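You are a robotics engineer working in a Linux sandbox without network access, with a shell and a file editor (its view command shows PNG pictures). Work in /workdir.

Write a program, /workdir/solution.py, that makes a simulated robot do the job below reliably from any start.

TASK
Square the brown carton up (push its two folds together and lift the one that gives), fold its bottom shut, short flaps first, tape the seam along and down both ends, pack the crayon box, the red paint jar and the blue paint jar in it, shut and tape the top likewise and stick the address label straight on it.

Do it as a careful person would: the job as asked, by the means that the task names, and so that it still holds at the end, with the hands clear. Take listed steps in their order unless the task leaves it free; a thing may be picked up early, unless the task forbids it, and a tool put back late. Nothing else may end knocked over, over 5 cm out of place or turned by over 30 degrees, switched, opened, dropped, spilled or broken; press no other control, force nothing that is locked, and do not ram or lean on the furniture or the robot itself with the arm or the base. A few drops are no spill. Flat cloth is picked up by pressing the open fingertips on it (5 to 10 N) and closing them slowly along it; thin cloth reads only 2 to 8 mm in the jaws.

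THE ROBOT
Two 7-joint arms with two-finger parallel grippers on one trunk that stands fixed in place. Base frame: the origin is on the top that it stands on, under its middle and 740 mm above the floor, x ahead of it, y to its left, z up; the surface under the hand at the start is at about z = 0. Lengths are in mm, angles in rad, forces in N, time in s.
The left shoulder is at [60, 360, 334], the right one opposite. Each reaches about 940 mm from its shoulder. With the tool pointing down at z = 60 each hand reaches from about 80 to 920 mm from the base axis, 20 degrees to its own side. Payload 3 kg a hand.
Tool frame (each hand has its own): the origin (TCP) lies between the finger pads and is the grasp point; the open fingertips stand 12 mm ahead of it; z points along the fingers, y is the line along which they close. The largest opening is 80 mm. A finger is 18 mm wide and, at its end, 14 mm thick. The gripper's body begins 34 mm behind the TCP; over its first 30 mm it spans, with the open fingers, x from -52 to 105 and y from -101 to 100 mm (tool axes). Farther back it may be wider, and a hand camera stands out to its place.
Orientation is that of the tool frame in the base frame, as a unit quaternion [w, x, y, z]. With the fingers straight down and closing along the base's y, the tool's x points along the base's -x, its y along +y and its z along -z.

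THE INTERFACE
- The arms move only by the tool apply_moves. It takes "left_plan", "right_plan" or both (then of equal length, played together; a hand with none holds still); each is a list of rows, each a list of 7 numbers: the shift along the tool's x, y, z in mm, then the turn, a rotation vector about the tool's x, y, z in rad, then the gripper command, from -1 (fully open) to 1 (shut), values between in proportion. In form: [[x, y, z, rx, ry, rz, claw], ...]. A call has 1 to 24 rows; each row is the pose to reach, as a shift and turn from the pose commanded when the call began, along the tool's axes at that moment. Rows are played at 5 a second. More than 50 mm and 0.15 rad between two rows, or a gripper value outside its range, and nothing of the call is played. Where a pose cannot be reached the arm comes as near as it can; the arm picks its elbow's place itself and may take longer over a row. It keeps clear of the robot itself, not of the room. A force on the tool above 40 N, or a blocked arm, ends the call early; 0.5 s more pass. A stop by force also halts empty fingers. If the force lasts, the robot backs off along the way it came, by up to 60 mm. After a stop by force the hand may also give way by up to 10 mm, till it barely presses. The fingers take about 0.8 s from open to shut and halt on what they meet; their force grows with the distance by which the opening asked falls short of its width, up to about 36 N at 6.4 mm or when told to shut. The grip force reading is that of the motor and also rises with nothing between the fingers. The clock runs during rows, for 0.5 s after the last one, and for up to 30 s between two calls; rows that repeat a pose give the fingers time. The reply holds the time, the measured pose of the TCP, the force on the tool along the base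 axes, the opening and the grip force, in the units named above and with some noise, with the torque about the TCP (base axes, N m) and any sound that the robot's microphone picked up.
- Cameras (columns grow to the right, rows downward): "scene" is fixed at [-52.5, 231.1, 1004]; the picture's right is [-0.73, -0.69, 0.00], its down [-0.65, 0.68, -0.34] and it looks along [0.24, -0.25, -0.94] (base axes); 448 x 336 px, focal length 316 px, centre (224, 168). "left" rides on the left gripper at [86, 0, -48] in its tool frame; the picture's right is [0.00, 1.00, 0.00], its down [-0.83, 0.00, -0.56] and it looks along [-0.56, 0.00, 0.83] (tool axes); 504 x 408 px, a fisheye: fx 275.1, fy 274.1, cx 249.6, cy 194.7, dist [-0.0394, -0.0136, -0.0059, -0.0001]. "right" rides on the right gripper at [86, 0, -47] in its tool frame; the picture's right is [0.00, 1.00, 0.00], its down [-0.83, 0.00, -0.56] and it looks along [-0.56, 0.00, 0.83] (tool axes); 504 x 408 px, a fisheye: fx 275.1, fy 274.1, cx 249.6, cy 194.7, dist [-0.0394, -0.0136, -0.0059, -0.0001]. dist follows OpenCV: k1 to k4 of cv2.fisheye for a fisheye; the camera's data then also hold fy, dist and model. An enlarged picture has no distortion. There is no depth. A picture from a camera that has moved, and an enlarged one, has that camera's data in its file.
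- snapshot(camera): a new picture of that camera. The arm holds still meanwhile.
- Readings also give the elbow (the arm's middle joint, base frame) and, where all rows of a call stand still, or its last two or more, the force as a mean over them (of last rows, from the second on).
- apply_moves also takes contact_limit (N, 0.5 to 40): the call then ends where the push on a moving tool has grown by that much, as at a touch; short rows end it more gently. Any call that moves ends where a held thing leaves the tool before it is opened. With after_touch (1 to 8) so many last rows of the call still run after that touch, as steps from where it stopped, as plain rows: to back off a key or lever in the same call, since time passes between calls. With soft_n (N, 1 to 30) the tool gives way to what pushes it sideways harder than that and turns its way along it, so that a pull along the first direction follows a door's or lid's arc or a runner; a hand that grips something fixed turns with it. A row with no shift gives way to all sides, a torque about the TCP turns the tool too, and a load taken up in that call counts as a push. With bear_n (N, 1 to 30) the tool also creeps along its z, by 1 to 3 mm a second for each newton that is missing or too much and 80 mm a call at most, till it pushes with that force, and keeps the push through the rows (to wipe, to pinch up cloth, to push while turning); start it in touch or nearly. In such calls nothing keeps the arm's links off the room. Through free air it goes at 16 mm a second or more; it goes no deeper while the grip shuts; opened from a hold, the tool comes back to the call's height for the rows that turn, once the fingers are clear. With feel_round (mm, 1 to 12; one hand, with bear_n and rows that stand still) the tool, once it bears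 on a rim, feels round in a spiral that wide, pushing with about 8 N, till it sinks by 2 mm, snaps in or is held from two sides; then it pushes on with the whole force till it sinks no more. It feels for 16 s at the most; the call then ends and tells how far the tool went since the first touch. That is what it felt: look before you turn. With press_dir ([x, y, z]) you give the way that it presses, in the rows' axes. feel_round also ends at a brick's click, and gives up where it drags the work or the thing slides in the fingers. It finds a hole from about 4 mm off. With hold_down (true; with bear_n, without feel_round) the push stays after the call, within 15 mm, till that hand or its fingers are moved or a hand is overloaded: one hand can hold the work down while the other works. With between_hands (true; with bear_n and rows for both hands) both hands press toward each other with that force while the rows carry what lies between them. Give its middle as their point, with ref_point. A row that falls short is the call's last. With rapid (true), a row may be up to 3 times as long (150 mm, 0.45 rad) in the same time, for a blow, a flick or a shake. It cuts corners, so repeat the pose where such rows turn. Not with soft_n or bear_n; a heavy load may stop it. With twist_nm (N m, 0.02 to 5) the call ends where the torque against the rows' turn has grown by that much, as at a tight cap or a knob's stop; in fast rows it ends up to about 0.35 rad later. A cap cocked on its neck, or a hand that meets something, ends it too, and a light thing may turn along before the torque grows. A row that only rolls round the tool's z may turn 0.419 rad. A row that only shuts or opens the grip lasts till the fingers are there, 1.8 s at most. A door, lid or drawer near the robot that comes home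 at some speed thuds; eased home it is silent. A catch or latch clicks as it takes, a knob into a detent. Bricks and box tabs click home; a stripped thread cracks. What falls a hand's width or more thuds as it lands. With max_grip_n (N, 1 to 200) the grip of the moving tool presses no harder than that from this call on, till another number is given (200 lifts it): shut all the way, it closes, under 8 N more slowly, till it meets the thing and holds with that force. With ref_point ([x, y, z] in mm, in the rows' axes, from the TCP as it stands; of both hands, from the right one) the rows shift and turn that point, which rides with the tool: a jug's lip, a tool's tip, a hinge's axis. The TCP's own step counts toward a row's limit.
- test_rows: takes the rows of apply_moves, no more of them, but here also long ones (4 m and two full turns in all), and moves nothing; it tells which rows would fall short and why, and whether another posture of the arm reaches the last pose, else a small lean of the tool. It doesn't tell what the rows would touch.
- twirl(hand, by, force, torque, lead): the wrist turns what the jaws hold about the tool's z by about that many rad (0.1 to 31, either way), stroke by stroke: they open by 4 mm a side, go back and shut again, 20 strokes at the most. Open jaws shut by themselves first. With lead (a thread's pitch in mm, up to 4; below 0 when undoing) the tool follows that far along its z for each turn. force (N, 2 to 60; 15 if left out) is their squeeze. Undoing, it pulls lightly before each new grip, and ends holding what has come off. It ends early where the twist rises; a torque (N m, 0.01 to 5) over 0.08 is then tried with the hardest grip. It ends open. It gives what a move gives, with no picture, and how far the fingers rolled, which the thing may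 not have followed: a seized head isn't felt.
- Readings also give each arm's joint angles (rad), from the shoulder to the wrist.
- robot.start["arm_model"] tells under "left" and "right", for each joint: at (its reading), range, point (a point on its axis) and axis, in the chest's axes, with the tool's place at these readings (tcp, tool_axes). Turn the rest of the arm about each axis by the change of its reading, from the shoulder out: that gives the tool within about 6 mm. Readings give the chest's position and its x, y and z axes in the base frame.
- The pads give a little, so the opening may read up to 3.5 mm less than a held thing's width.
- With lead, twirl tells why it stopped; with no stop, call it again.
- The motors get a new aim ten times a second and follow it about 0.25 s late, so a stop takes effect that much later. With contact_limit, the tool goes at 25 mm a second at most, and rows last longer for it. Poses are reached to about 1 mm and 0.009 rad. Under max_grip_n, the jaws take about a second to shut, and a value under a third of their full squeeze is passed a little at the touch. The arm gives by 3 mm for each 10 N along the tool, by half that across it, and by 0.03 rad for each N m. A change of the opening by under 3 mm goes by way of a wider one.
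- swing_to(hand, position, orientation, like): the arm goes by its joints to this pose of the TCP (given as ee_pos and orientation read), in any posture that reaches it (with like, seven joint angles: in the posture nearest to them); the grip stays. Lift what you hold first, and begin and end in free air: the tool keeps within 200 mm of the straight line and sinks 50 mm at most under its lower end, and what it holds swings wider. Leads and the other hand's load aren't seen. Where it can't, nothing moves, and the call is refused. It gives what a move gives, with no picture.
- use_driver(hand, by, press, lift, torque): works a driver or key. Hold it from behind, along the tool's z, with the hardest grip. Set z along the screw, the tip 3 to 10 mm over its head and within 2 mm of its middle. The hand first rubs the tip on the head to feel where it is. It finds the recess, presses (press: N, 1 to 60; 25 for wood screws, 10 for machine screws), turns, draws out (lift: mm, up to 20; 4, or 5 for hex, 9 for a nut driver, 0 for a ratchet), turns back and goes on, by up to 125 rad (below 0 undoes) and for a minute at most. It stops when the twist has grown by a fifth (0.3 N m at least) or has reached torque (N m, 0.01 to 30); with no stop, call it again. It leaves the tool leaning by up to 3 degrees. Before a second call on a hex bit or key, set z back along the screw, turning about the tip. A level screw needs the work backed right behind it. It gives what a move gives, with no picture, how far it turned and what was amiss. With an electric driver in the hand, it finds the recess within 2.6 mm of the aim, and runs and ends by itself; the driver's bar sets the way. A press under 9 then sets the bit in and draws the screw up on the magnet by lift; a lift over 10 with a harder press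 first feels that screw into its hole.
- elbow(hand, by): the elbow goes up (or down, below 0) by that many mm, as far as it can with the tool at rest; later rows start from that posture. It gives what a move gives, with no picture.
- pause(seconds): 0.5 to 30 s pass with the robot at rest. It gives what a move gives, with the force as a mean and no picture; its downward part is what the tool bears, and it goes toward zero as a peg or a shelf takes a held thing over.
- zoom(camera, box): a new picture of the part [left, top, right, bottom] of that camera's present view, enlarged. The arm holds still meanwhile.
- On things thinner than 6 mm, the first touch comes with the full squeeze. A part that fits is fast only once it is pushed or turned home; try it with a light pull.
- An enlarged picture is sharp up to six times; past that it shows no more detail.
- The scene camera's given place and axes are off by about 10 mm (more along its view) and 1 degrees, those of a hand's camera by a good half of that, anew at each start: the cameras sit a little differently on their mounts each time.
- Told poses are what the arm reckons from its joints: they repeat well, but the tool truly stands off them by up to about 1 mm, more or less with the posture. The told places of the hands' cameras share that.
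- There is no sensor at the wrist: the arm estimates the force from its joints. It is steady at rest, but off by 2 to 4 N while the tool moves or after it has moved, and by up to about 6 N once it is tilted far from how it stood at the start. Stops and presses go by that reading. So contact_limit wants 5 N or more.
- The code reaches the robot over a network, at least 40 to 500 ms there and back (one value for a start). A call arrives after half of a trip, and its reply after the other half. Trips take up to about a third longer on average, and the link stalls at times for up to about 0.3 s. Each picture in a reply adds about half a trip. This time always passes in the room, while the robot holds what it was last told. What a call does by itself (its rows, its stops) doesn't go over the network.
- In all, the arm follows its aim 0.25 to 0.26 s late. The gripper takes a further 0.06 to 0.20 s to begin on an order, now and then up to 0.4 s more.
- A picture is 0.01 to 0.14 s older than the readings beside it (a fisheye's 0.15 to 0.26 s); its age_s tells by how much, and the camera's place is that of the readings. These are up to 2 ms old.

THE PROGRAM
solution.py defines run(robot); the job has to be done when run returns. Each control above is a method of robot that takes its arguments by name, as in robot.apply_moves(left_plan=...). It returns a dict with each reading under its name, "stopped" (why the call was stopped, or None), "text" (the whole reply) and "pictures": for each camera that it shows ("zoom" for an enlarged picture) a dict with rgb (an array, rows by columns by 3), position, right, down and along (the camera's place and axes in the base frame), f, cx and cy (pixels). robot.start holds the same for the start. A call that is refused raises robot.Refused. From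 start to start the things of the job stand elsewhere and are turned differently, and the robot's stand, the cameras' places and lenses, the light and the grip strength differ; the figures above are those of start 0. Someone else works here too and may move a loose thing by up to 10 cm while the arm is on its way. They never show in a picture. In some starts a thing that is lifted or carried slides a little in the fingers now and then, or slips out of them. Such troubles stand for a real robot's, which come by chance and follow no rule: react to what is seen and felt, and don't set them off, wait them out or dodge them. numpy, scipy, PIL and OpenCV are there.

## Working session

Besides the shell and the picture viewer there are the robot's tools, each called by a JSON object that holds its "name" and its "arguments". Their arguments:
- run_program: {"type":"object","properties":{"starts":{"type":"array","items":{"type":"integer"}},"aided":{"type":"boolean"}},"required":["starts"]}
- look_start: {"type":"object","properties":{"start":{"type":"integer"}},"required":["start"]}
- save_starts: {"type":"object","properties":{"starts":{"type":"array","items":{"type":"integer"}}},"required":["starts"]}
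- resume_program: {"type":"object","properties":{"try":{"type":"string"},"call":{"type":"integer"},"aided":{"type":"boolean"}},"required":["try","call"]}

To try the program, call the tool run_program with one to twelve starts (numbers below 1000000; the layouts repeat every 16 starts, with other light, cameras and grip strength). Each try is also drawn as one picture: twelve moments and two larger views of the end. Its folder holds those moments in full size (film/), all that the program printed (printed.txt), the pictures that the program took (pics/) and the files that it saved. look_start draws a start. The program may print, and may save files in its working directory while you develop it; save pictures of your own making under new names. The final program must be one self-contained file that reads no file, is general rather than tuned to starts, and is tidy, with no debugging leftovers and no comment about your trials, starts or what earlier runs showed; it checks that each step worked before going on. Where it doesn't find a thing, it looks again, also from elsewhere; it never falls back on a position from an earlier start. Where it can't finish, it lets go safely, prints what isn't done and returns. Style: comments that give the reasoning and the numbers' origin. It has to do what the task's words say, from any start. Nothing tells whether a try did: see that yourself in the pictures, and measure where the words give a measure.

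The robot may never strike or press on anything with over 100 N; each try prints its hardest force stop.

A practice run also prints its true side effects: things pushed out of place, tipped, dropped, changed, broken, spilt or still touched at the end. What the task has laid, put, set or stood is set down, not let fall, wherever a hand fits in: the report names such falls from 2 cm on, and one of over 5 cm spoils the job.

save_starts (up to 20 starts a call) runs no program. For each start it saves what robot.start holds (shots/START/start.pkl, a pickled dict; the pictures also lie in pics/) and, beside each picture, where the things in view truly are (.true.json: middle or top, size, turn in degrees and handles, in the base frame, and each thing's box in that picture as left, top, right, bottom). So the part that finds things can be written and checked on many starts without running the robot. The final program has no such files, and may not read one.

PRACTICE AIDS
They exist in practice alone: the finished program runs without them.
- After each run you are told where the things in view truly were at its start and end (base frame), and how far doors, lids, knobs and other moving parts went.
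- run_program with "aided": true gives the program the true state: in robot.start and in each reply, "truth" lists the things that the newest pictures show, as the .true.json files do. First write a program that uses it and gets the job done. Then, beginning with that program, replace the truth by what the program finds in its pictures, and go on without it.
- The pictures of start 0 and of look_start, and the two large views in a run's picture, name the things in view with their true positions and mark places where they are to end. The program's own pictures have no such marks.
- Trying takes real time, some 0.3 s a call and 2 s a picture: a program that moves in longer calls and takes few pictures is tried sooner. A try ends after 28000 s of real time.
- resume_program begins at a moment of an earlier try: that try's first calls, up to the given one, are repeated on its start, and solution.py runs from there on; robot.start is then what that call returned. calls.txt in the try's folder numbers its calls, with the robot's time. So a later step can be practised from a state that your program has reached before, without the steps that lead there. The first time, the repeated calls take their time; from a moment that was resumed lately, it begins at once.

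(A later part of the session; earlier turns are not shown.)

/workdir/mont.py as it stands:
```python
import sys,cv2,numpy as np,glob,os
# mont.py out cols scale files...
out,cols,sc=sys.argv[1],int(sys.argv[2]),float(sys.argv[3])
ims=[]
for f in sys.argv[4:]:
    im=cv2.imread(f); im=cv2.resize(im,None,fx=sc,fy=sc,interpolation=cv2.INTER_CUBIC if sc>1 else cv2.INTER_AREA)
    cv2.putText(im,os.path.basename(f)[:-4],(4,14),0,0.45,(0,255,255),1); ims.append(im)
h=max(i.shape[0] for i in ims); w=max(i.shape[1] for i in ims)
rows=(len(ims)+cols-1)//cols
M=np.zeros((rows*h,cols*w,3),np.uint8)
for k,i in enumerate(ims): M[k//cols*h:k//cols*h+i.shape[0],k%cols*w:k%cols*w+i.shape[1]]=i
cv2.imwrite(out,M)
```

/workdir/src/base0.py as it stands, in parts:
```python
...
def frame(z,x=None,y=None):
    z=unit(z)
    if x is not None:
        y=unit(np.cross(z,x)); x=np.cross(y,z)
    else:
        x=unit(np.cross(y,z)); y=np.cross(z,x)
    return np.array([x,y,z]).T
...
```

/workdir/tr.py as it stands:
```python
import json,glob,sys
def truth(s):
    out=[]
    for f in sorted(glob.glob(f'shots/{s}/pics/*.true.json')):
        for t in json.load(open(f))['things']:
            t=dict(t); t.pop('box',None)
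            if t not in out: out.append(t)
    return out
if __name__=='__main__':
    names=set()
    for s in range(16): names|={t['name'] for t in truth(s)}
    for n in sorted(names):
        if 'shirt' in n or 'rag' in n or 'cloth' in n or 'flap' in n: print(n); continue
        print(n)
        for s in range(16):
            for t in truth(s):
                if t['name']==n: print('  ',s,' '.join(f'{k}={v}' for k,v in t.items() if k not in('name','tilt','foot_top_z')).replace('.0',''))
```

View /workdir/v/l.png

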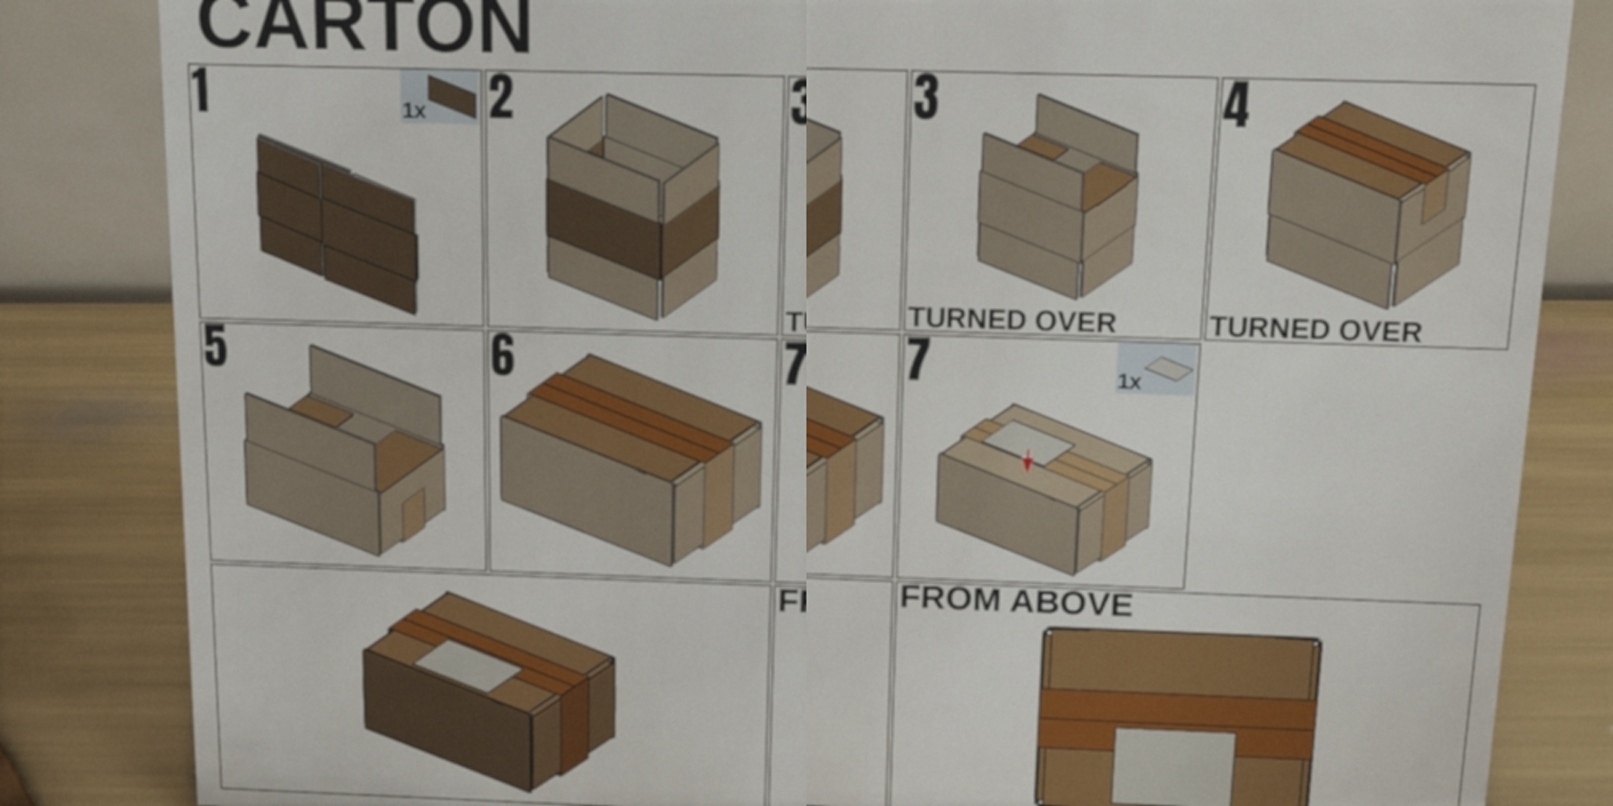

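View /workdir/v/m.png

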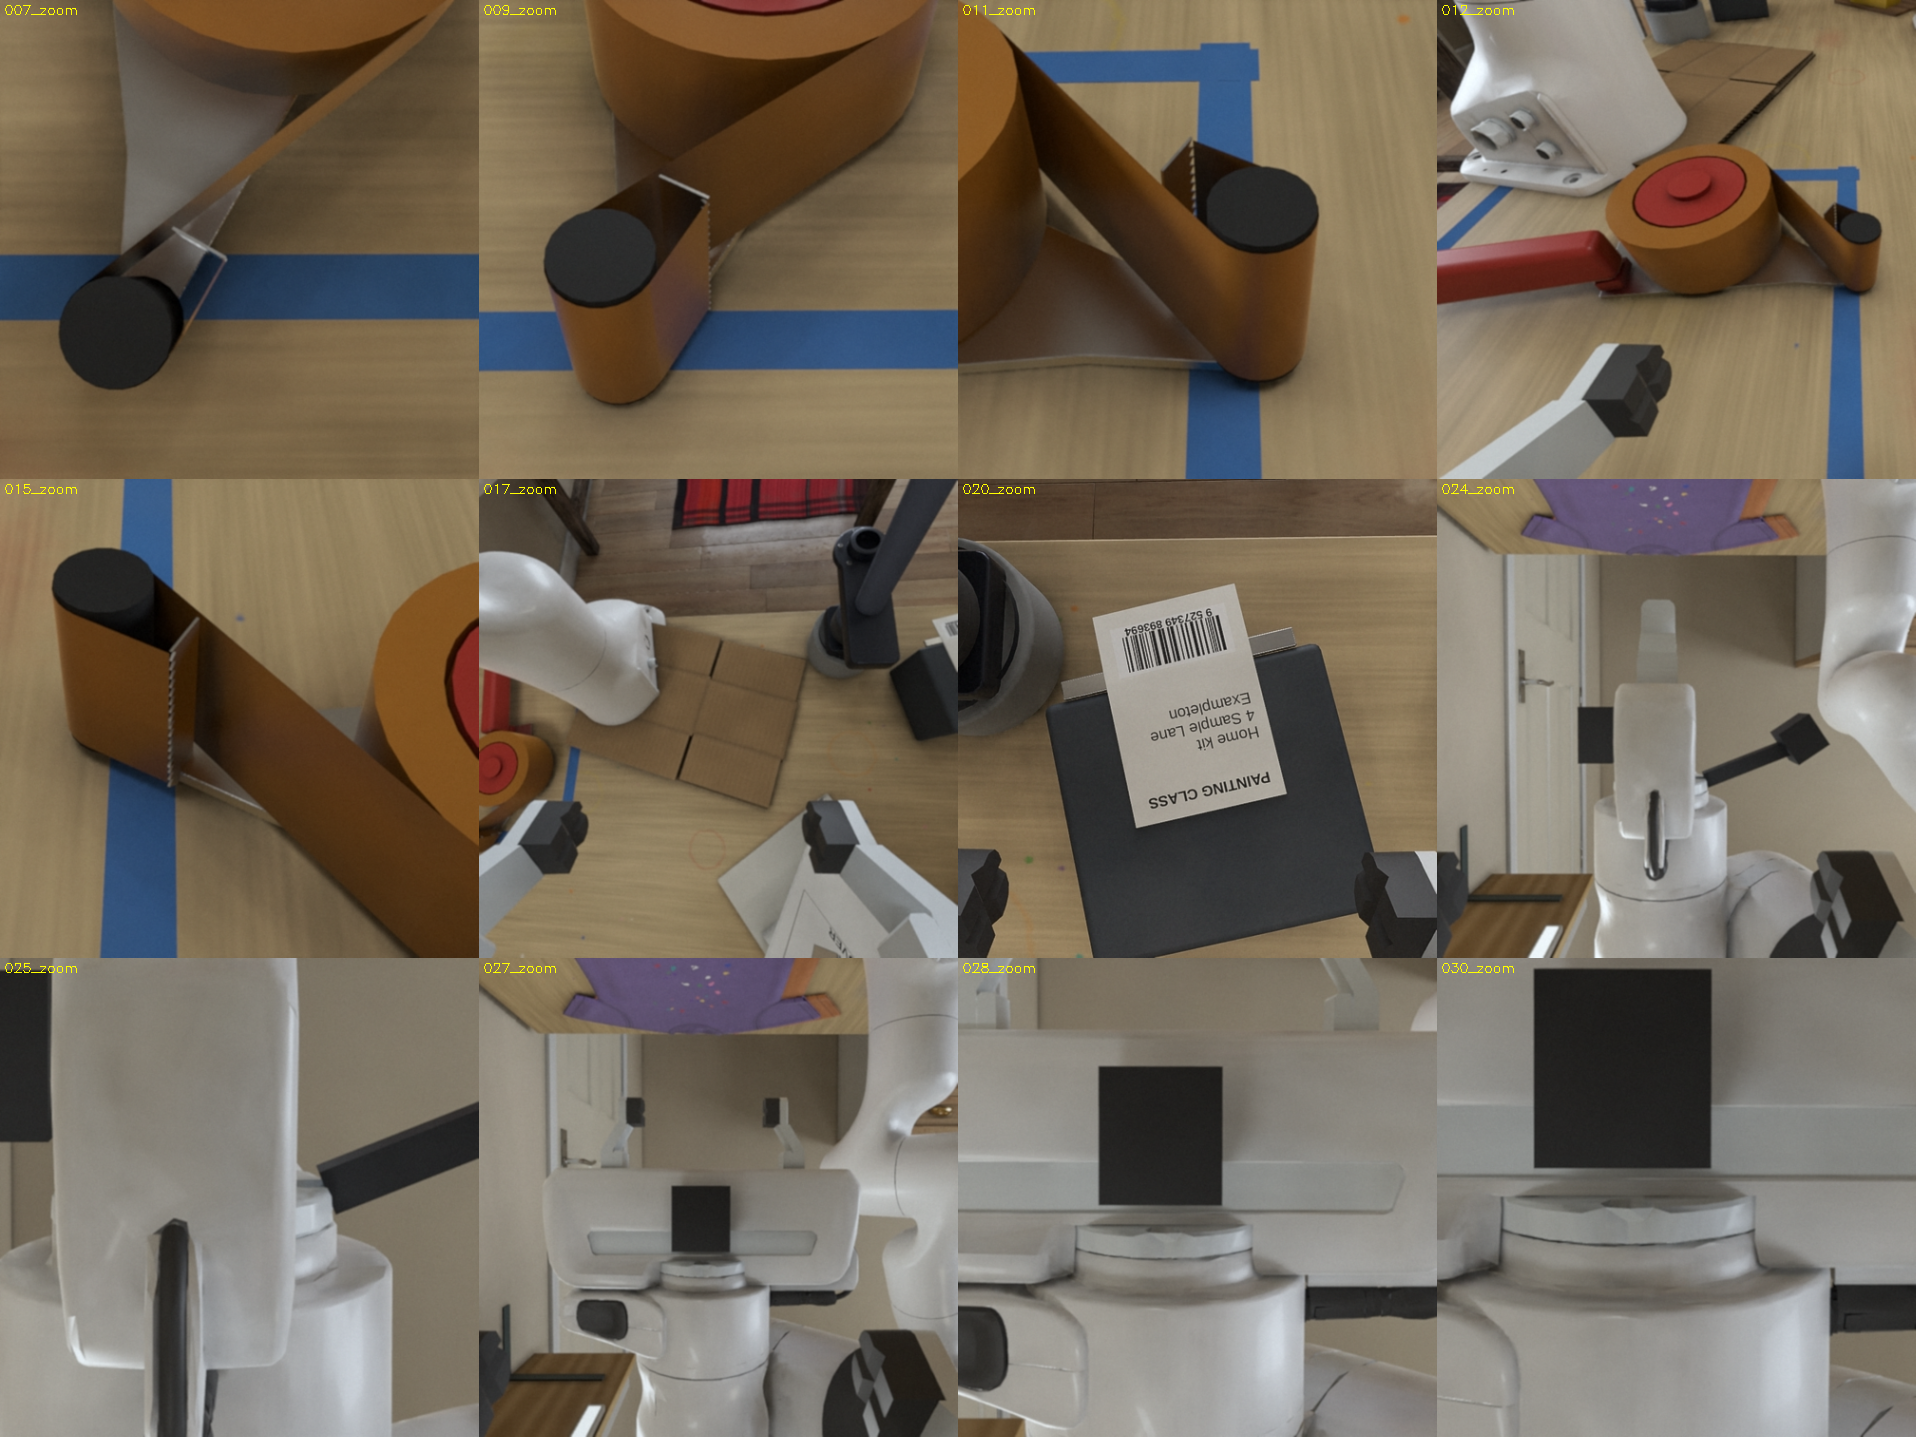

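```bash
cd /workdir
cat > src/a_geom.py <<'E'
import itertools

import cv2
import numpy as np
from scipy.optimize import least_squares
from scipy.spatial.transform import Rotation

X, Y, Z = np.eye(3)
DEG = np.pi / 180
OTHER = {"left": "right", "right": "left"}


class Failed(Exception):
    """A step that could not be done; its text says which and why."""


# ------------------------------------------------------------------ geometry
# Poses are 4x4 matrices in the base frame, lengths mm, angles rad.

def vec(*v):
    return np.array(v, float)


def unit(v):
    v = np.asarray(v, float)
    return v / np.linalg.norm(v, axis=-1, keepdims=True)


def norm(v):
    return np.linalg.norm(v, axis=-1)


def wrap(a, period=2 * np.pi):
    return (a + period / 2) % period - period / 2


def turn(axis, angle):
    return Rotation.from_rotvec(np.asarray(axis, float) * angle).as_matrix()


def rotvec(R):
    return Rotation.from_matrix(R).as_rotvec()


def pose(p=(0, 0, 0), R=None):
    T = np.eye(4)
    T[:3, 3] = p
    if R is not None:
        T[:3, :3] = R
    return T


def flat_pose(x, y, yaw, z=0.0):
    return pose((x, y, z), turn(Z, yaw))


def yaw_of(T):
    return np.arctan2(T[1, 0], T[0, 0])


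def inv(T):
    return pose(-T[:3, :3].T @ T[:3, 3], T[:3, :3].T)


def at(T, p):
    """The point(s) p of frame T, in the base frame."""
    return np.asarray(p, float) @ T[:3, :3].T + T[:3, 3]


def moved(T, d):
    return pose(T[:3, 3] + d, T[:3, :3])


def about(point, axis, angle):
    """The rigid turn about a line."""
    R = turn(axis, angle)
    return pose(point - R @ point, R)


def axes(z, x=None, y=None):
    """Right-handed axes with this z, and x (or y) as near to the given one as it can be."""
    z = unit(z)
    if x is None:
        x = np.cross(y, z)
    y = unit(np.cross(z, x))
    return np.column_stack([np.cross(y, z), y, z])


def placed(R, local, world):
    """The pose with axes R whose point `local` lies at `world`."""
    return pose(np.asarray(world, float) - R @ np.asarray(local, float), R)


def between(A, B, s):
    w = rotvec(B[:3, :3] @ A[:3, :3].T)
    return pose(A[:3, 3] + s * (B[:3, 3] - A[:3, 3]), turn(w, s) @ A[:3, :3])


def gap(A, B):
    """Distance and angle between two poses."""
    return norm(A[:3, 3] - B[:3, 3]), norm(rotvec(A[:3, :3].T @ B[:3, :3]))


def steps_between(A, B, mm, rad):
    d, a = gap(A, B)
    return max(1, int(np.ceil(max(d / mm, a / rad) - 1e-6)))


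def densify(poses, mm, rad):
    out = [poses[0]]
    for A, B in zip(poses, poses[1:]):
        n = steps_between(A, B, mm, rad)
        out += [between(A, B, k / n) for k in range(1, n + 1)]
    return out


class Block:
    """A box-shaped obstacle, given by its bounds in frame T."""

    def __init__(self, T, low, high):
        low, high = vec(*low), vec(*high)
        self.R, self.centre, self.half = T[:3, :3], at(T, (low + high) / 2), (high - low) / 2

    def distance(self, p):
        d = np.abs((p - self.centre) @ self.R) - self.half
        return norm(np.maximum(d, 0)) + np.minimum(d.max(-1), 0)


class Post:
    """An upright cylinder that stands on the table."""

    def __init__(self, xy, radius, top):
        self.xy, self.radius, self.top = vec(*xy[:2]), radius, top

    def distance(self, p):
        d = np.stack([norm(p[..., :2] - self.xy) - self.radius, p[..., 2] - self.top], -1)
        return norm(np.maximum(d, 0)) + np.minimum(d.max(-1), 0)


class Balls:
    """A set of spheres: an arm, as the other arm sees it."""

    def __init__(self, centres, radii):
        self.centres, self.radii = centres, radii

    def distance(self, p):
        d2 = (p ** 2).sum(-1)[..., None] - 2 * p @ self.centres.T + (self.centres ** 2).sum(-1)
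        return (np.sqrt(np.maximum(d2, 0)) - self.radii).min(-1)


E
cat > src/b_kin.py <<'E'
# ------------------------------------------------------------------ the arm's shape and joints

def hand_balls():
    """The gripper without its fingers as spheres (x, y, z, r) in the tool frame. The outer
    bounds are the stated ones; the parts within them were measured in pictures of the hand."""
    body = [(0, y, z, 21) for y in np.linspace(-81, 81, 9) for z in (-54, -78)]
    corners = [(x, y, -42, 9) for x in (-9, 9) for y in (-93, 93)]
    back_box = [(-37, y, z, 17) for y in (-6, 6) for z in (-58, -74)]
    camera = [(89, 0, -52, 19), (66, 0, -66, 10), (46, 0, -76, 12)]
    flange = [(0, 0, -92, 34), (0, 0, -135, 48)]
    plug_and_grip = [(0, y, -120, 24) for y in (-68, 68)]
    return np.array(body + corners + back_box + camera + flange + plug_and_grip, float)


class Chain:
    """One arm's kinematics from robot.start["arm_model"]; works on many postures at once."""

    def __init__(self, model, chest):
        self.q0 = vec(*model["at"])
        self.low, self.high = np.array(model["range"]).T
        self.point = at(chest, model["point"])
        self.axis = unit(np.array(model["axis"]) @ chest[:3, :3].T)
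        tool_axes = Rotation.from_matrix(np.array(model["tool_axes"]).T).as_matrix()
        self.tool = chest @ pose(model["tcp"], tool_axes)
        self.cross = np.array([np.cross(a, np.eye(3)).T for a in self.axis])
        self.shoulder = self.point[1]
        # Links as spheres: tubes of 60 mm radius, joint housings 65 mm to either side.
        p, a = self.point, self.axis
        fore = a[4] * np.sign(a[4] @ (p[4] - p[3]))
        back = -self.tool[:3, 2]
        balls = [(0, p[1] + s * a[1], 64) for s in (-65, 0, 65)]
        balls += [(0, p[1] - s * Z, 62) for s in (80, 150)]
        balls += [(1, p[1] + s * (p[2] - p[1]), 60) for s in (0.35, 0.55, 0.75)]
        balls += [(2, p[3] + s * a[3], 58) for s in (-55, 0, 55)]
        balls += [(4, p[4] - s * fore, 58) for s in (310, 250, 200)]
        balls += [(4, p[4] - s * fore + d * a[5], r) for s, d, r in ((140, 55, 42), (75, 80, 40), (0, 80, 52))]
        balls += [(5, p[4] + 10 * a[5], 56)]
        balls += [(5, p[6] + s * back, 48) for s in (70, 110, 145)]
        self.link = np.array([b[0] for b in balls])
        self.centre = np.array([b[1] for b in balls])
        self.radius = np.array([b[2] for b in balls], float)

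    def links(self, Q):
        """Turn (n,7,3,3) and shift (n,7,3) of each link from the model's posture."""
        d = np.atleast_2d(Q) - self.q0
        s, c = np.sin(d)[..., None, None], np.cos(d)[..., None, None]
        own = np.eye(3) + s * self.cross + (1 - c) * (self.cross @ self.cross)
        shift = self.point - (own @ self.point[..., None])[..., 0]
        R, t = own.copy(), shift.copy()
        for j in range(1, 7):
            R[:, j] = R[:, j - 1] @ own[:, j]
            t[:, j] = t[:, j - 1] + (R[:, j - 1] @ shift[:, j, :, None])[..., 0]
        return R, t

    def tools(self, R, t):
        return R[:, 6] @ self.tool[:3, :3], R[:, 6] @ self.tool[:3, 3] + t[:, 6]

    def tool_pose(self, q):
        Rt, pt = self.tools(*self.links(q))
        return pose(pt[0], Rt[0])

    def solve(self, Q, T, rounds):
        """Least joint change from each posture in Q to the pose T; also the error left, in mm
        (a radian counts as 300 mm)."""
        Q = np.atleast_2d(Q).copy()
        for k in range(rounds + 1):
            R, t = self.links(Q)
            Rt, pt = self.tools(R, t)
            e = np.hstack([T[:3, 3] - pt, 300 * rotvec(T[:3, :3] @ Rt.transpose(0, 2, 1))])
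            if k == rounds or np.abs(e).max() < 0.05:
                return Q, norm(e)
            a = (R @ self.axis[..., None])[..., 0]
            p = (R @ self.point[..., None])[..., 0] + t
            J = np.concatenate([np.cross(a, pt[:, None] - p), 300 * a], -1)
            step = (J @ np.linalg.solve(J.transpose(0, 2, 1) @ J + 25 * np.eye(6), e[..., None]))[..., 0]
            step *= np.minimum(1, 0.5 / (np.abs(step).max(1, keepdims=True) + 1e-9))
            Q = np.clip(Q + step, self.low, self.high)

    def balls(self, Q, on_tool):
        """Centres (n,m,3) and radii of the links' spheres, followed by those on the tool."""
        R, t = self.links(Q)
        Rt, pt = self.tools(R, t)
        arm = (R[:, self.link] @ self.centre[..., None])[..., 0] + t[:, self.link]
        hand = on_tool[:, :3] @ Rt.transpose(0, 2, 1) + pt[:, None]
        return np.concatenate([arm, hand], 1), np.concatenate([self.radius, on_tool[:, 3]])


E
cat src/a_geom.py src/b_kin.py > lib.py; python3 - <<'E'
from lib import *
import pickle,time
np.set_printoptions(precision=3,suppress=True)
d=pickle.load(open('shots/0/start.pkl','rb'))
ch=pose(d['chest position'],np.array(d['chest axes']).T)
for h,q in (('left',[0.047, -0.267, 0.253, 2.196, 0.07, 1.204, 0.269]),('right',[-0.234, -0.398, 0.508, 2.262, 0.202, 1.237, 0.171])):
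    c=Chain(d['arm_model'][h],ch)
    Q=c.q0; T=c.tool_pose(Q)
    for k in range(1,13): Q,e=c.solve(Q,moved(T,Z*10*k),5)
    print(Q,e,q)
print(c.tool_pose([-0.494, -0.363, -0.103, 2.7, -0.351, 1.442, -0.436])[:3,3],[ 236., -554.7,  238.5])
print(c.tool_pose([0.496, 0.38, 0.01, 2.26, 0.232, 1.768, 0.37])[:3,3],[ 284.4, -176.7,  156.5])
t=time.time(); Q,e=c.solve(np.random.uniform(c.low,c.high,(200,7)),T,40); print(time.time()-t,(e<1).sum())
E
```

```text
[[ 0.044 -0.264  0.257  2.194  0.071  1.204  0.268]] [0.] [0.047, -0.267, 0.253, 2.196, 0.07, 1.204, 0.269]
[[-0.249 -0.4    0.521  2.26   0.208  1.24   0.168]] [0.] [-0.234, -0.398, 0.508, 2.262, 0.202, 1.237, 0.171]
[ 236.18  -554.068  238.835] [236.0, -554.7, 238.5]
[ 284.466 -177.134  156.874] [284.4, -176.7, 156.5]
0.03731942176818848 80
```

```bash
cd /workdir; cat > cam.py <<'E'
import json,cv2,numpy as np
class Cam:
    def __init__(s,f):
        if isinstance(f,str):
            d=json.load(open(f[:-4]+'.json')); s.im=cv2.imread(f)
        else: d=f; s.im=d['rgb'][:,:,::-1].copy()
        s.d=d; s.p=np.array(d['position']); s.R=np.array([d['right'],d['down'],d['along']]).T
        s.K=np.array([[d['f'],0,d['cx']],[0,d.get('fy',d['f']),d['cy']],[0,0,1]]); s.fish=d.get('model')=='fisheye'
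    def ray(s,u,v):
        if s.fish: n=cv2.fisheye.undistortPoints(np.array([[[u,v]]],float),s.K,np.array(s.d['dist']))[0,0]
        else: n=(np.array([u,v])-s.K[:2,2])/s.K[[0,1],[0,1]]
        r=s.R@np.r_[n,1]; return r/np.linalg.norm(r)
    def proj(s,P):
        P=np.asarray(P,float); c=(P-s.p)@s.R
        if s.fish:
            r=np.hypot(c[...,0],c[...,1]); th=np.arctan2(r,c[...,2]); k=s.d['dist']
            n=c[...,:2]*(th*(1+k[0]*th**2+k[1]*th**4+k[2]*th**6+k[3]*th**8)/(r+1e-9))[...,None]
        else: n=c[...,:2]/c[...,2:]
        return n*s.K[[0,1],[0,1]]+s.K[:2,2]
    def plane(s,u,v,z): r=s.ray(u,v); return s.p+r*(z-s.p[2])/r[2]
def tri(*obs):
    A=np.zeros((3,3)); b=np.zeros(3); L=[]
    for c,u,v in obs:
        r=c.ray(u,v); M=np.eye(3)-np.outer(r,r); A+=M; b+=M@c.p; L.append((M,c.p))
    P=np.linalg.solve(A,b); return P.round(1),[round(float(np.linalg.norm(M@(P-p))),1) for M,p in L]
E
python3 - <<'E'
from cam import *
R='/workdir/runs/003_start0/pics/'
k=2016/1932
a=Cam(R+'006_right.png'); b=Cam(R+'022_left.png'); 
A=lambda x,y:(a,x*k-1008,y*k); B=lambda x,y:(b,x*k-1512,y*k-1008)
print('pole foot',tri(A(1337,88),B(1616,1068)))
print('ring',tri(A(1317,42),B(1629,1025)))
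print('bracket tip',tri(A(1342,137),B(1605,1102)))
ims=[]
for c in (a,b,Cam(R+'024_left.png'),Cam('/workdir/shots/3/pics/000_scene.png')):
    im=c.im.copy()
    for z in range(0,1000,100):
        u=c.proj([0,0,z]); 
        if (np.array([0,0,z])-c.p)@c.R[:,2]>0: cv2.circle(im,tuple(map(int,u)),2,(0,255,0),-1)
    ims.append(cv2.resize(im,(504,408)))
cv2.imwrite('/workdir/v/m.png',np.hstack(ims))
E
```

```text
pole foot (array([ -3.7,  -4.7, 106. ]), [3.0, 3.0])
ring (array([-114.8,   -7.8,   92.7]), [1.6, 1.6])
bracket tip (array([ 65.3,  -9.8, 104.6]), [3.5, 3.5])
```

View /workdir/v/m.png

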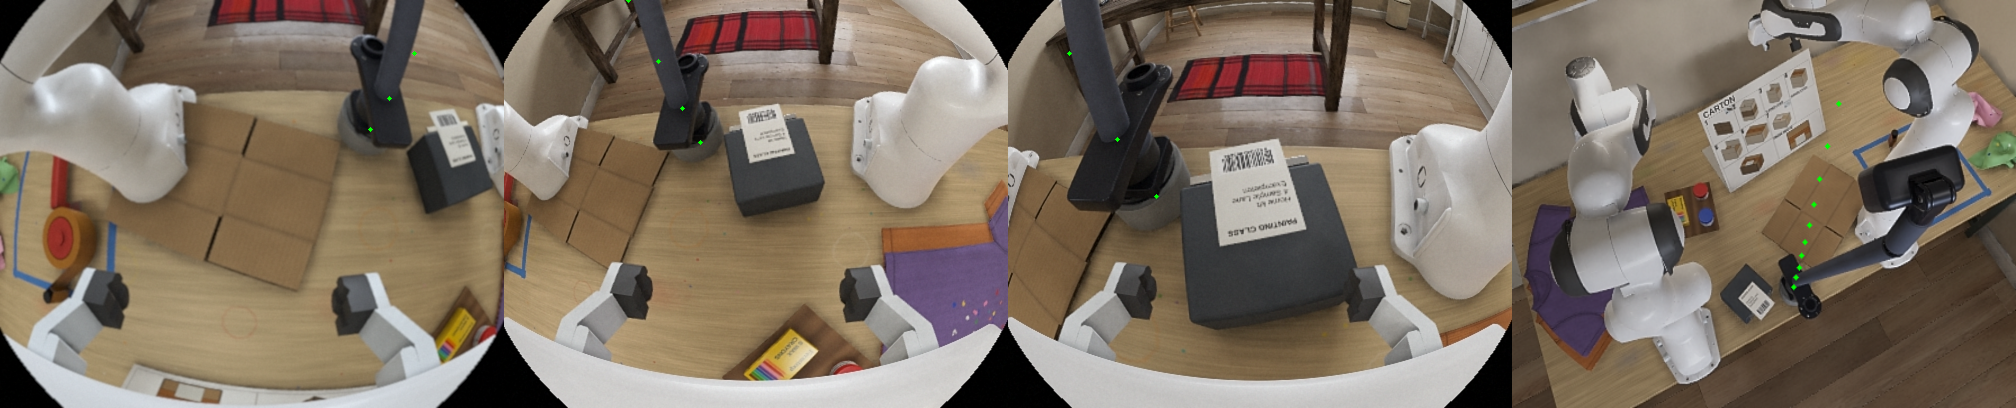

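```bash
cd /workdir; python3 - <<'E'
from cam import *
c=Cam('/workdir/shots/3/pics/000_scene.png')
for u,v in ((376,152),(330,207)):
    r=c.ray(u,v); print(c.p-r*c.p[1]/r[1])
c=Cam('/workdir/runs/003_start0/pics/004_zoom.png'); s=Cam('/workdir/runs/003_start0/pics/000_scene.png')
k=2016/1932
print(c.plane(527*k-504,168*k,3),c.plane(900*k-504,180*k,3))
print(tri((c,937*k-504,466*k),(s,350/3,203/3)))
print(s.plane(403/3,322/3,0))
a=Cam('/workdir/runs/003_start0/pics/022_left.png')
for x,y in ((1783,1105),(1788,1062),(1835,1164),(1865,1135),(1720,1063),(1570,1072)): print(a.plane(x*k-1512,y*k-1008,0))
E
cat > src/c_motion.py <<'E'
class Arm:
    """What is known of one arm: its latest readings and the pose and opening last ordered."""

    def __init__(self, name, start):
        chest = pose(start["chest position"], np.array(start["chest axes"]).T)
        self.name, self.chain = name, Chain(start["arm_model"][name], chest)
        self.read(start)
        self.aim, self.opening = self.T.copy(), min(self.width, 80.0)
        self.load = np.zeros((0, 4))    # what it holds, as spheres in the tool frame

    def read(self, reply):
        def get(key):
            return np.array(reply[f"{self.name}_{key}"], float)
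        self.T = pose(get("ee_pos"), Rotation.from_quat(np.roll(get("orientation"), -1)).as_matrix())
        self.q, self.force, self.moment = get("joint angles"), get("ft_force"), get("moment")
        self.width = float(get("grip_width"))

    def on_tool(self, opening=None, fingers=True, load=None):
        """Spheres that ride on the tool. A finger is 14 mm thick at its end and 26 at its root."""
        half = (self.opening if opening is None else opening) / 2
        tips = [(0, s * (half + y), z, r) for s in (-1, 1)
                for y, z, r in ((7, 3, 10), (10, -12, 11), (17, -27, 13))]
        return np.vstack([HAND_BALLS] + [tips] * fingers + [self.load if load is None else load])

    def as_obstacle(self, q=None):
        centres, radii = self.chain.balls(self.q if q is None else q, self.on_tool())
        return Balls(centres[0], radii)


HAND_BALLS = hand_balls()
NO_LOAD = np.zeros((0, 4))


class Motion:
    """Moves both arms among the known obstacles."""

    def __init__(self, robot):
        self.robot = robot
        self.arm = {hand: Arm(hand, robot.start) for hand in OTHER}
        self.reply = robot.start
        self.random = np.random.default_rng(0)
        self.things = {}                # name -> list of obstacles
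        # The robot's own fixed parts: the camera mast (it leans back by 1 in 5), its foot and
        # bracket, and the arms' feet.
        heights = np.arange(100, 1150, 35.0)
        mast = np.column_stack([-(heights - 100) / 5, 0 * heights, heights])
        self.frame = [Balls(mast, np.where(heights > 950, 100.0, 24.0)), Post((0, 0), 50, 90),
                      Block(pose(), (-150, -32, 75), (72, 32, 112))]
        for arm in self.arm.values():
            foot = arm.chain.shoulder * (1, 1, 0)
            self.frame += [Post(foot, 74, 140), Block(pose(foot), (-130, -85, 0), (0, 85, 90))]

    # -------------------------------------------------------------- planning

    def clearance(self, hand, Q, skip=(), extra=(), other=True, **tool):
        """Least distance (mm) of each posture from the table, the robot and the things."""
        arm = self.arm[hand]
        P, r = arm.chain.balls(Q, arm.on_tool(**tool))
        near_shoulder, beyond_elbow = 8, 15     # counts of Chain's spheres, from the foot out
        own = norm(P[:, beyond_elbow:, None] - P[:, None, :near_shoulder])
        least = (own - r[beyond_elbow:, None] - r[:near_shoulder]).min((1, 2))
        P, r = P[:, near_shoulder - 2:], r[near_shoulder - 2:]
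        shapes = self.frame + list(extra) + [self.arm[OTHER[hand]].as_obstacle()] * other
        shapes += [s for name, parts in self.things.items() if name not in skip for s in parts]
        free = P[..., 2]
        for shape in shapes:
            free = np.minimum(free, shape.distance(P))
        return np.minimum(least, (free - r).min(1))

    def postures(self, hand, path, seeds=None, **how):
        """Ways for the arm to follow a path of tool poses, best first: their joint tracks
        (n, steps, 7) and their margins. A margin is the least clearance in mm, and no more
        than 100 mm for each radian left to a joint's stop."""
        arm = self.arm[hand]
        chain = arm.chain
        if seeds is None:
            seeds = np.vstack([arm.q, chain.q0, self.random.uniform(chain.low, chain.high, (70, 7))])
        Q, error = chain.solve(seeds, path[0], 40)
        tracks = Q[error < 0.5, None]
        for T in densify(path, 30, 0.15)[1:]:
            if len(tracks):
                Q, error = chain.solve(tracks[:, -1], T, 5)
                smooth = (error < 0.5) & (np.abs(Q - tracks[:, -1]).max(1) < 0.55)
                tracks = np.concatenate([tracks, Q[:, None]], 1)[smooth]
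        if not len(tracks):
            return tracks, np.zeros(0)
        free = self.clearance(hand, tracks.reshape(-1, 7), **how).reshape(tracks.shape[:2])
        play = np.minimum(tracks - chain.low, chain.high - tracks).min((1, 2))
        margin = np.minimum(free.min(1), 100 * play)
        merit = (np.minimum(margin, 25) + 15 * np.minimum(play, 0.5)
                 - 1.5 * norm(tracks[:, 0] - arm.q) - 2 * np.abs(tracks[:, :, 2]).mean(1))
        order = np.argsort(-merit)
        return tracks[order], margin[order]

    def margin(self, hand, path, **how):
        margins = self.postures(hand, path, **how)[1]
        return margins[0] if len(margins) else -np.inf

    def route(self, hand, goal, skip):
        """Postures from the present one to the goal with free straight ways between them
        (two random trees grown toward each other, then shortened)."""
        arm = self.arm[hand]
        ends = np.array([arm.q, goal])
        at_ends = self.clearance(hand, ends, skip)

        def reach(a, b):
            """How much of the way from a to b is free: by 25 mm, or less close to a tight end."""
            s = np.linspace(0, 1, 2 + int(np.abs(b - a).max() / 0.04))
            Q = a + s[:, None] * (b - a)
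            needed = np.minimum(25, (at_ends - 2 + 15 * norm(Q[:, None] - ends)).min(1))
            blocked = np.flatnonzero(self.clearance(hand, Q, skip) < needed)
            return s[max(blocked[0] - 2, 0)] if len(blocked) else 1.0

        def grow(tree, target, stride):
            branch = min(tree, key=lambda b: norm(b[-1] - target))
            step = (target - branch[-1]) * min(1, stride / (norm(target - branch[-1]) + 1e-9))
            part = reach(branch[-1], branch[-1] + step)
            if part > 0:
                tree.append(branch + [branch[-1] + part * step])
            return part

        if reach(*ends) == 1:
            return list(ends)
        trees = [[[ends[0]]], [[ends[1]]]]
        for k in range(1500):
            mine, theirs = trees[k % 2], trees[1 - k % 2]
            middle = ends[0] + self.random.uniform() * (ends[1] - ends[0])
            sample = middle + self.random.normal(0, min(0.3 + k / 200, 1.5), 7)
            sample = np.clip(sample, arm.chain.low + 0.1, arm.chain.high - 0.1)
            if grow(mine, sample, 0.9) > 0 and grow(theirs, mine[-1][-1], np.inf) == 1:
                break
        else:
            return None
        way = trees[0][-1] + trees[1][-1][-2::-1]
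        for _ in range(3):
            way = [a + s * (b - a) for a, b in zip(way, way[1:]) for s in (0, 0.5)] + way[-1:]
            short, i = [way[0]], 0
            while i < len(way) - 1:
                i = next(j for j in range(len(way) - 1, i, -1) if j == i + 1 or reach(way[i], way[j]) == 1)
                short.append(way[i])
            way = short[::-1]
        return way[::-1]

    # -------------------------------------------------------------- moving

    def note(self, reply):
        self.reply = reply
        for arm in self.arm.values():
            arm.read(reply)
        return reply["stopped"]

    def swing(self, hand, q, T=None):
        """Go to a posture by the joints, in pieces short enough that swing_to takes them straight."""
        arm = self.arm[hand]
        first = arm.q
        n = max(1, int(np.ceil(np.abs((q - first) * (1, 1, 1, 1, 0.7, 0.7, 0.3)).max() / 0.7)))
        for k in range(1, n + 1):
            like = first + (q - first) * k / n
            goal = T if k == n and T is not None else arm.chain.tool_pose(like)
            turned = np.roll(Rotation.from_matrix(goal[:3, :3]).as_quat(), 1)
            try:
                stopped = self.note(self.robot.swing_to(hand=hand, position=goal[:3, 3].tolist(),
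                                                        orientation=turned.tolist(), like=like.tolist()))
            except self.robot.Refused as why:
                log("refused", hand, like, why)  #DEV
                return False
            arm.aim = arm.T.copy() if stopped else goal
            log("swing", hand, arm.T[:3, 3], "q", arm.q, "off", np.abs(arm.q - like).max(), stopped, level=1 if stopped or np.abs(arm.q - like).max() > 0.15 else 2)  #DEV
            if stopped or np.abs(arm.q - like).max() > 0.35:
                return False
        return True

    def travel(self, hand, path, skip=(), least=0.0, **how):
        """Bring the hand through free air to the first pose of a path, in a posture from which
        the rest of it can be followed. Things in `skip` may be touched on that rest only."""
        for attempt in range(6):
            tracks, margins = self.postures(hand, path, skip=skip, **how)
            good = tracks[margins > least]
            log("travel", hand, path[0][:3, 3], "margins", margins[:3], level=1 if attempt or not len(good) or margins[0] < 5 else 2)  #DEV
            way = self.route(hand, good[attempt // 2 % len(good), 0], ()) if len(good) else None
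            if way and all(self.swing(hand, q) for q in way[1:-1]) and self.swing(hand, way[-1], path[0]):
                return
        raise Failed(f"the {hand} hand found no way to {np.round(path[0][:3, 3])}")

    def follow(self, speed=150.0, spin=0.7, dwell=0, left=None, right=None, **options):
        """Lead the tools along their paths of poses, in step with each other, at `speed` mm/s
        and `spin` rad/s at most. Gives why the robot stopped, or None."""
        paths = {h: [self.arm[h].aim] + list(p) for h, p in (("left", left), ("right", right)) if p is not None}
        rows = {h: [] for h in paths}
        for i in range(1, min(map(len, paths.values()))):
            n = max(steps_between(p[i - 1], p[i], speed / 5, spin / 5) for p in paths.values())
            for h, p in paths.items():
                rows[h] += [between(p[i - 1], p[i], k / n) for k in range(1, n + 1)]
        rows = {h: r + r[-1:] * dwell for h, r in rows.items()}
        for first in range(0, min(map(len, rows.values())), 24):
            plans = {}
            for h in rows:
                arm = self.arm[h]
                steps = [inv(arm.aim) @ T for T in rows[h][first:first + 24]]
                plans[h + "_plan"] = [[*S[:3, 3].tolist(), *rotvec(S[:3, :3]).tolist(), 1 - arm.opening / 40]
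                                      for S in steps]
                arm.aim = rows[h][first + len(steps) - 1]
            stopped = self.note(self.robot.apply_moves(**plans, **options))
            for h in rows:
                arm = self.arm[h]
                log("rows", h, "t", self.reply["t"], arm.T[:3, 3], "err", arm.T[:3, 3] - arm.aim[:3, 3], gap(arm.T, arm.aim)[1], "F", arm.force, "w", arm.width, "q", arm.q, stopped, level=1 if stopped else 2)  #DEV
                off, askew = gap(arm.T, arm.aim)
                if not stopped and "bear_n" not in options and (off > 14 or askew > 0.12):
                    stopped = "the arm fell short"
                if stopped or "bear_n" in options:
                    arm.aim = arm.T.copy()
            if stopped:
                return stopped
        return None

    def move(self, hand, *path, **options):
        """Follow a path with one hand; a stop is a failure."""
        self.move_both(**{hand: path}, **options)

    def move_both(self, **options):
        stopped = self.follow(**options)
        if stopped:
            raise Failed(f"a move was stopped ({stopped})")

    def shift(self, hand, d, **options):
        self.move(hand, moved(self.arm[hand].aim, d), **options)

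    def grip(self, hand, opening, **options):
        """Set the jaws' opening in mm; gives the opening that they came to."""
        arm = self.arm[hand]
        if opening != arm.opening or options:
            arm.opening = float(opening)
            self.follow(**{hand: [arm.aim]}, **options)
        return arm.width

    def rest(self, seconds=0.5):
        self.note(self.robot.pause(seconds=seconds))


E
cat > src/dev.py <<'E'
import pickle, json, os, time, traceback
np.set_printoptions(precision=2, suppress=True, linewidth=200)
_LOG = open('log.txt', 'a') if '/runs/' in os.getcwd() else None
_CALLS = [0]
def _fmt(x):
    if isinstance(x, np.ndarray):
        return '[' + ' '.join(_fmt(v) for v in x) + ']'
    if isinstance(x, (float, np.floating)):
        return f'{x:.1f}' if abs(x) >= 10 else f'{x:.2f}'
    if isinstance(x, (list, tuple)): return '(' + ' '.join(_fmt(v) for v in x) + ')'
    return str(x)
def log(*a, level=1):
    s = f'#{_CALLS[0]} ' + ' '.join(_fmt(x) for x in a)
    if _LOG: _LOG.write(('  ' if level > 1 else '') + s + '\n'); _LOG.flush()
    elif level < 2: print(s)
class Spy:
    """dev wrapper: counts calls, keeps truth, logs sounds"""
    def __init__(s, robot):
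        s._r = robot; s.start = robot.start; s.Refused = robot.Refused; s.truth = {}
        s._take(robot.start)
    def _take(s, r):
        jars = []
        for t in r.get('truth') or []:
            t = dict(t); t.pop('box', None); t['call'] = _CALLS[0]
            if t['name'] == 'paint jar': jars.append(t)
            s.truth[t['name']] = t
        if jars: s.truth['jars'] = jars
    def __getattr__(s, n):
        f = getattr(s._r, n)
        def g(**k):
            r = f(**k)
            if n != 'test_rows': _CALLS[0] += 1
            s._take(r)
            for line in r.get('text', '').split('\n'):
                if line and n != 'test_rows' and not line.startswith(('t:', 'left_', 'right_', 'chest', 'left joints', 'right joints', 'pictures')): log('TEXT', line[:300], level=2 if n in ('zoom', 'snapshot') else 1)
            return r
        return g
E
cat > build.py <<'E'
import sys,glob,re
# build.py test.py  -> dev solution ; build.py final -> tidy solution
parts=[open(f).read() for f in sorted(glob.glob('/workdir/src/[a-z]_*.py'))]
body=''.join(parts)
if sys.argv[1]=='final':
    body=''.join(l for l in body.splitlines(True) if '#DEV' not in l).rstrip()+'\n'
    open('/workdir/solution.py','w').write(body)
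else:
    dev=open('/workdir/src/dev.py').read()
    open('/workdir/lib.py','w').write(body+dev)
    open('/workdir/solution.py','w').write(body+dev+''.join(open(f).read() for f in sys.argv[1:]))
compile(open('/workdir/solution.py').read(),'solution.py','exec')
E
```

```text
[-163.53793552    0.          970.44175743]
[-161.64604684    0.          764.88815439]
[ 403.53739107 -386.01672992    3.        ] [418.76201869  29.77845698   3.        ]
(array([560.6,  24.1, 267.2]), [1.8, 1.8])
[598.95493665  18.84687947   0.        ]
[ 9.06999349e+00  2.66650684e+02 -5.68434189e-14]
[-9.43959091e+01  2.93507210e+02  5.68434189e-14]
[121.00005565 351.37203853   0.        ]
[ 65.14123763 431.16749658   0.        ]
[-87.10264963 154.85878024   0.        ]
[ -96.78900282 -178.14091048    0.        ]
```

```bash
cd /workdir; python3 - <<'E'
import re
p='/workdir/src/c_motion.py'; s=open(p).read()
s=s.replace("(it leans back by 1 in 5)","(it leans back by 1 in 4)").replace("np.column_stack([-(heights - 100) / 5, 0 * heights, heights])","np.column_stack([np.maximum(25 - heights / 4, -165), 0 * heights, heights])").replace("heights > 950, 100.0","heights > 850, 100.0").replace("(-130, -85, 0), (0, 85, 90)","(-155, -95, 0), (-35, 95, 90)")
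open(p,'w').write(s)
E
mkdir -p t; cat > t/common.py <<'E'

def leaflet_shapes(T):
    lean = T @ pose((0, -96, 0), turn(X, -28 * DEG))
    return [Block(lean, (-212, 0, 0), (212, 20, 302)), Block(T, (-212, 10, 0), (212, 98, 195))]
def world_from_truth(m, spy):
    t = spy.truth
    fp = lambda n: flat_pose(*t[n]['centre'][:2], t[n]['yaw'] * DEG)
    if 'carton leaflet' in t: m.things['leaflet'] = leaflet_shapes(fp('carton leaflet'))
    else: m.things['leaflet'] = leaflet_shapes(flat_pose(510, -165, -90 * DEG))
    if 'goods board' in t: m.things['goods'] = [Block(fp('goods board'), (-85, -80, 0), (85, 80, 46))]
    m.things['feeder'] = [Block(flat_pose(60, 165, 0), (-85, -60, 0), (60, 60, 76))]
    m.things['gun'] = [Post((188, -480), 56, 58), Block(flat_pose(170, -515, 10 * DEG), (-155, -35, 0), (153, 0, 56))]
    m.things['wall'] = [Block(pose(), (780, -2000, 0), (900, 2000, 2000))]
def state(spy, tag='', cam='scene', box=None):
    r = spy.zoom(camera=cam, box=box) if box else spy.snapshot(camera=cam)
    s = []
    for t in r.get('truth') or []:
        n = t['name']
        if n.startswith('brown carton') and 'now' in t: s.append(n[13:].replace(' flap', '').replace('bottom', 'B').replace('top', 'T') + f"={t['now']:.0f}")
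        elif n in ('brown carton',) or 'tape' in n: s.append(f"{n} {t.get('centre')} yaw {t.get('yaw')} tilt {t.get('tilt')};")
    log('STATE', tag, ' '.join(sorted(s)))
    return r
def down(heading, tilt=0.0):
    """tool down, camera (tool x) toward heading; tilt>0 leans the hand's back toward the camera side"""
    h = vec(np.cos(heading), np.sin(heading), 0)
    return axes(-Z * np.cos(tilt) - h * np.sin(tilt), x=h + Z * -np.sin(tilt) * 1e-3)
E
cat > t/e1.py <<'E'
def run(robot):
    spy = Spy(robot); m = Motion(spy); world_from_truth(m, spy)
    L, R = m.arm['left'], m.arm['right']
    box=[215,120,375,240]
    m.move_both(left=[moved(L.aim, Z*80)], right=[moved(R.aim, Z*80)])
    F = flat_pose(111, -165, -90*DEG); G = flat_pose(268, -120, -90*DEG)
    press = pose((-50, 75, 45), down(90*DEG))
    m.travel('left', [F @ press, moved(F@press, -Z*20), moved(G@press,-Z*20)], fingers=False)
    log(m.follow(left=[moved(L.aim, -Z*40)], contact_limit=6, speed=20), L.T[:3,3], L.force)
    log(m.follow(left=[L.aim], dwell=4, bear_n=10), L.T[:3,3], L.force)
    log(m.follow(left=[G @ inv(F) @ L.aim], bear_n=10, speed=50), L.T[:3,3], L.force)
    m.shift('left', Z*50)
    m.shift('left', Y*110)
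    state(spy, 'dragged', box=box)
    t = spy.truth['brown carton']; G = flat_pose(*t['centre'][:2], t['yaw']*DEG)
    m.grip('left', 40); m.grip('right', 40)
    def lp(x, h, tilt): return G @ placed(down(np.pi, tilt*DEG), (-9,0,12), (x,0,h))
    def rp(x, h, tilt): return G @ placed(down(np.pi, -tilt*DEG), (9,0,12), (x,0,h))
    m.travel('left', [lp(-110,40,0), lp(-110,2,0), lp(-100,2,0), lp(-100,35,42)], fingers=False)
    m.travel('right', [rp(250,60,10), rp(250,4,10), rp(200,100,10), rp(100,130,10)], fingers=False)
    m.move_both(left=[lp(-110,1.5,0), lp(-101,1.5,0)], right=[rp(250,4,10), rp(243,4,10)], speed=50)
    log(L.force,R.force)
    for x in (240,238,236.5):
        m.move_both(right=[rp(x,4,10)], speed=20); log(x,L.force,R.force)
    state(spy, 'pushed', box=box)
    def at_angle(a):
        s = np.clip((a-45)/40,0,1); r=a*DEG
        h = 1.5+33*s
        xl = -101 if s==0 else -100+max(h-4,0)/np.tan(r)*0-4*s
        return lp(xl,h,42*s), rp(100+140*np.cos(r)+4*np.sin(r)-3.5, 4+140*np.sin(r)-5-min(a/4,10), 10)
    a0=2
    for a1 in (8,20,45,70,90):
        ps=[at_angle(a) for a in np.linspace(a0,a1,5)[1:]]; a0=a1
        log(a1, m.follow(left=[p[0] for p in ps], right=[p[1] for p in ps], speed=50), L.force,R.force)
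        state(spy, a1, box=box)
    for a1 in (80,70,55):
        ps=[at_angle(a) for a in np.linspace(a0,a1,3)[1:]]; a0=a1
        log(a1, m.follow(right=[p[1] for p in ps], speed=50), L.force,R.force)
        state(spy, a1, box=box)
E
python3 build.py t/common.py t/e1.py
```

```text
(no output)
```

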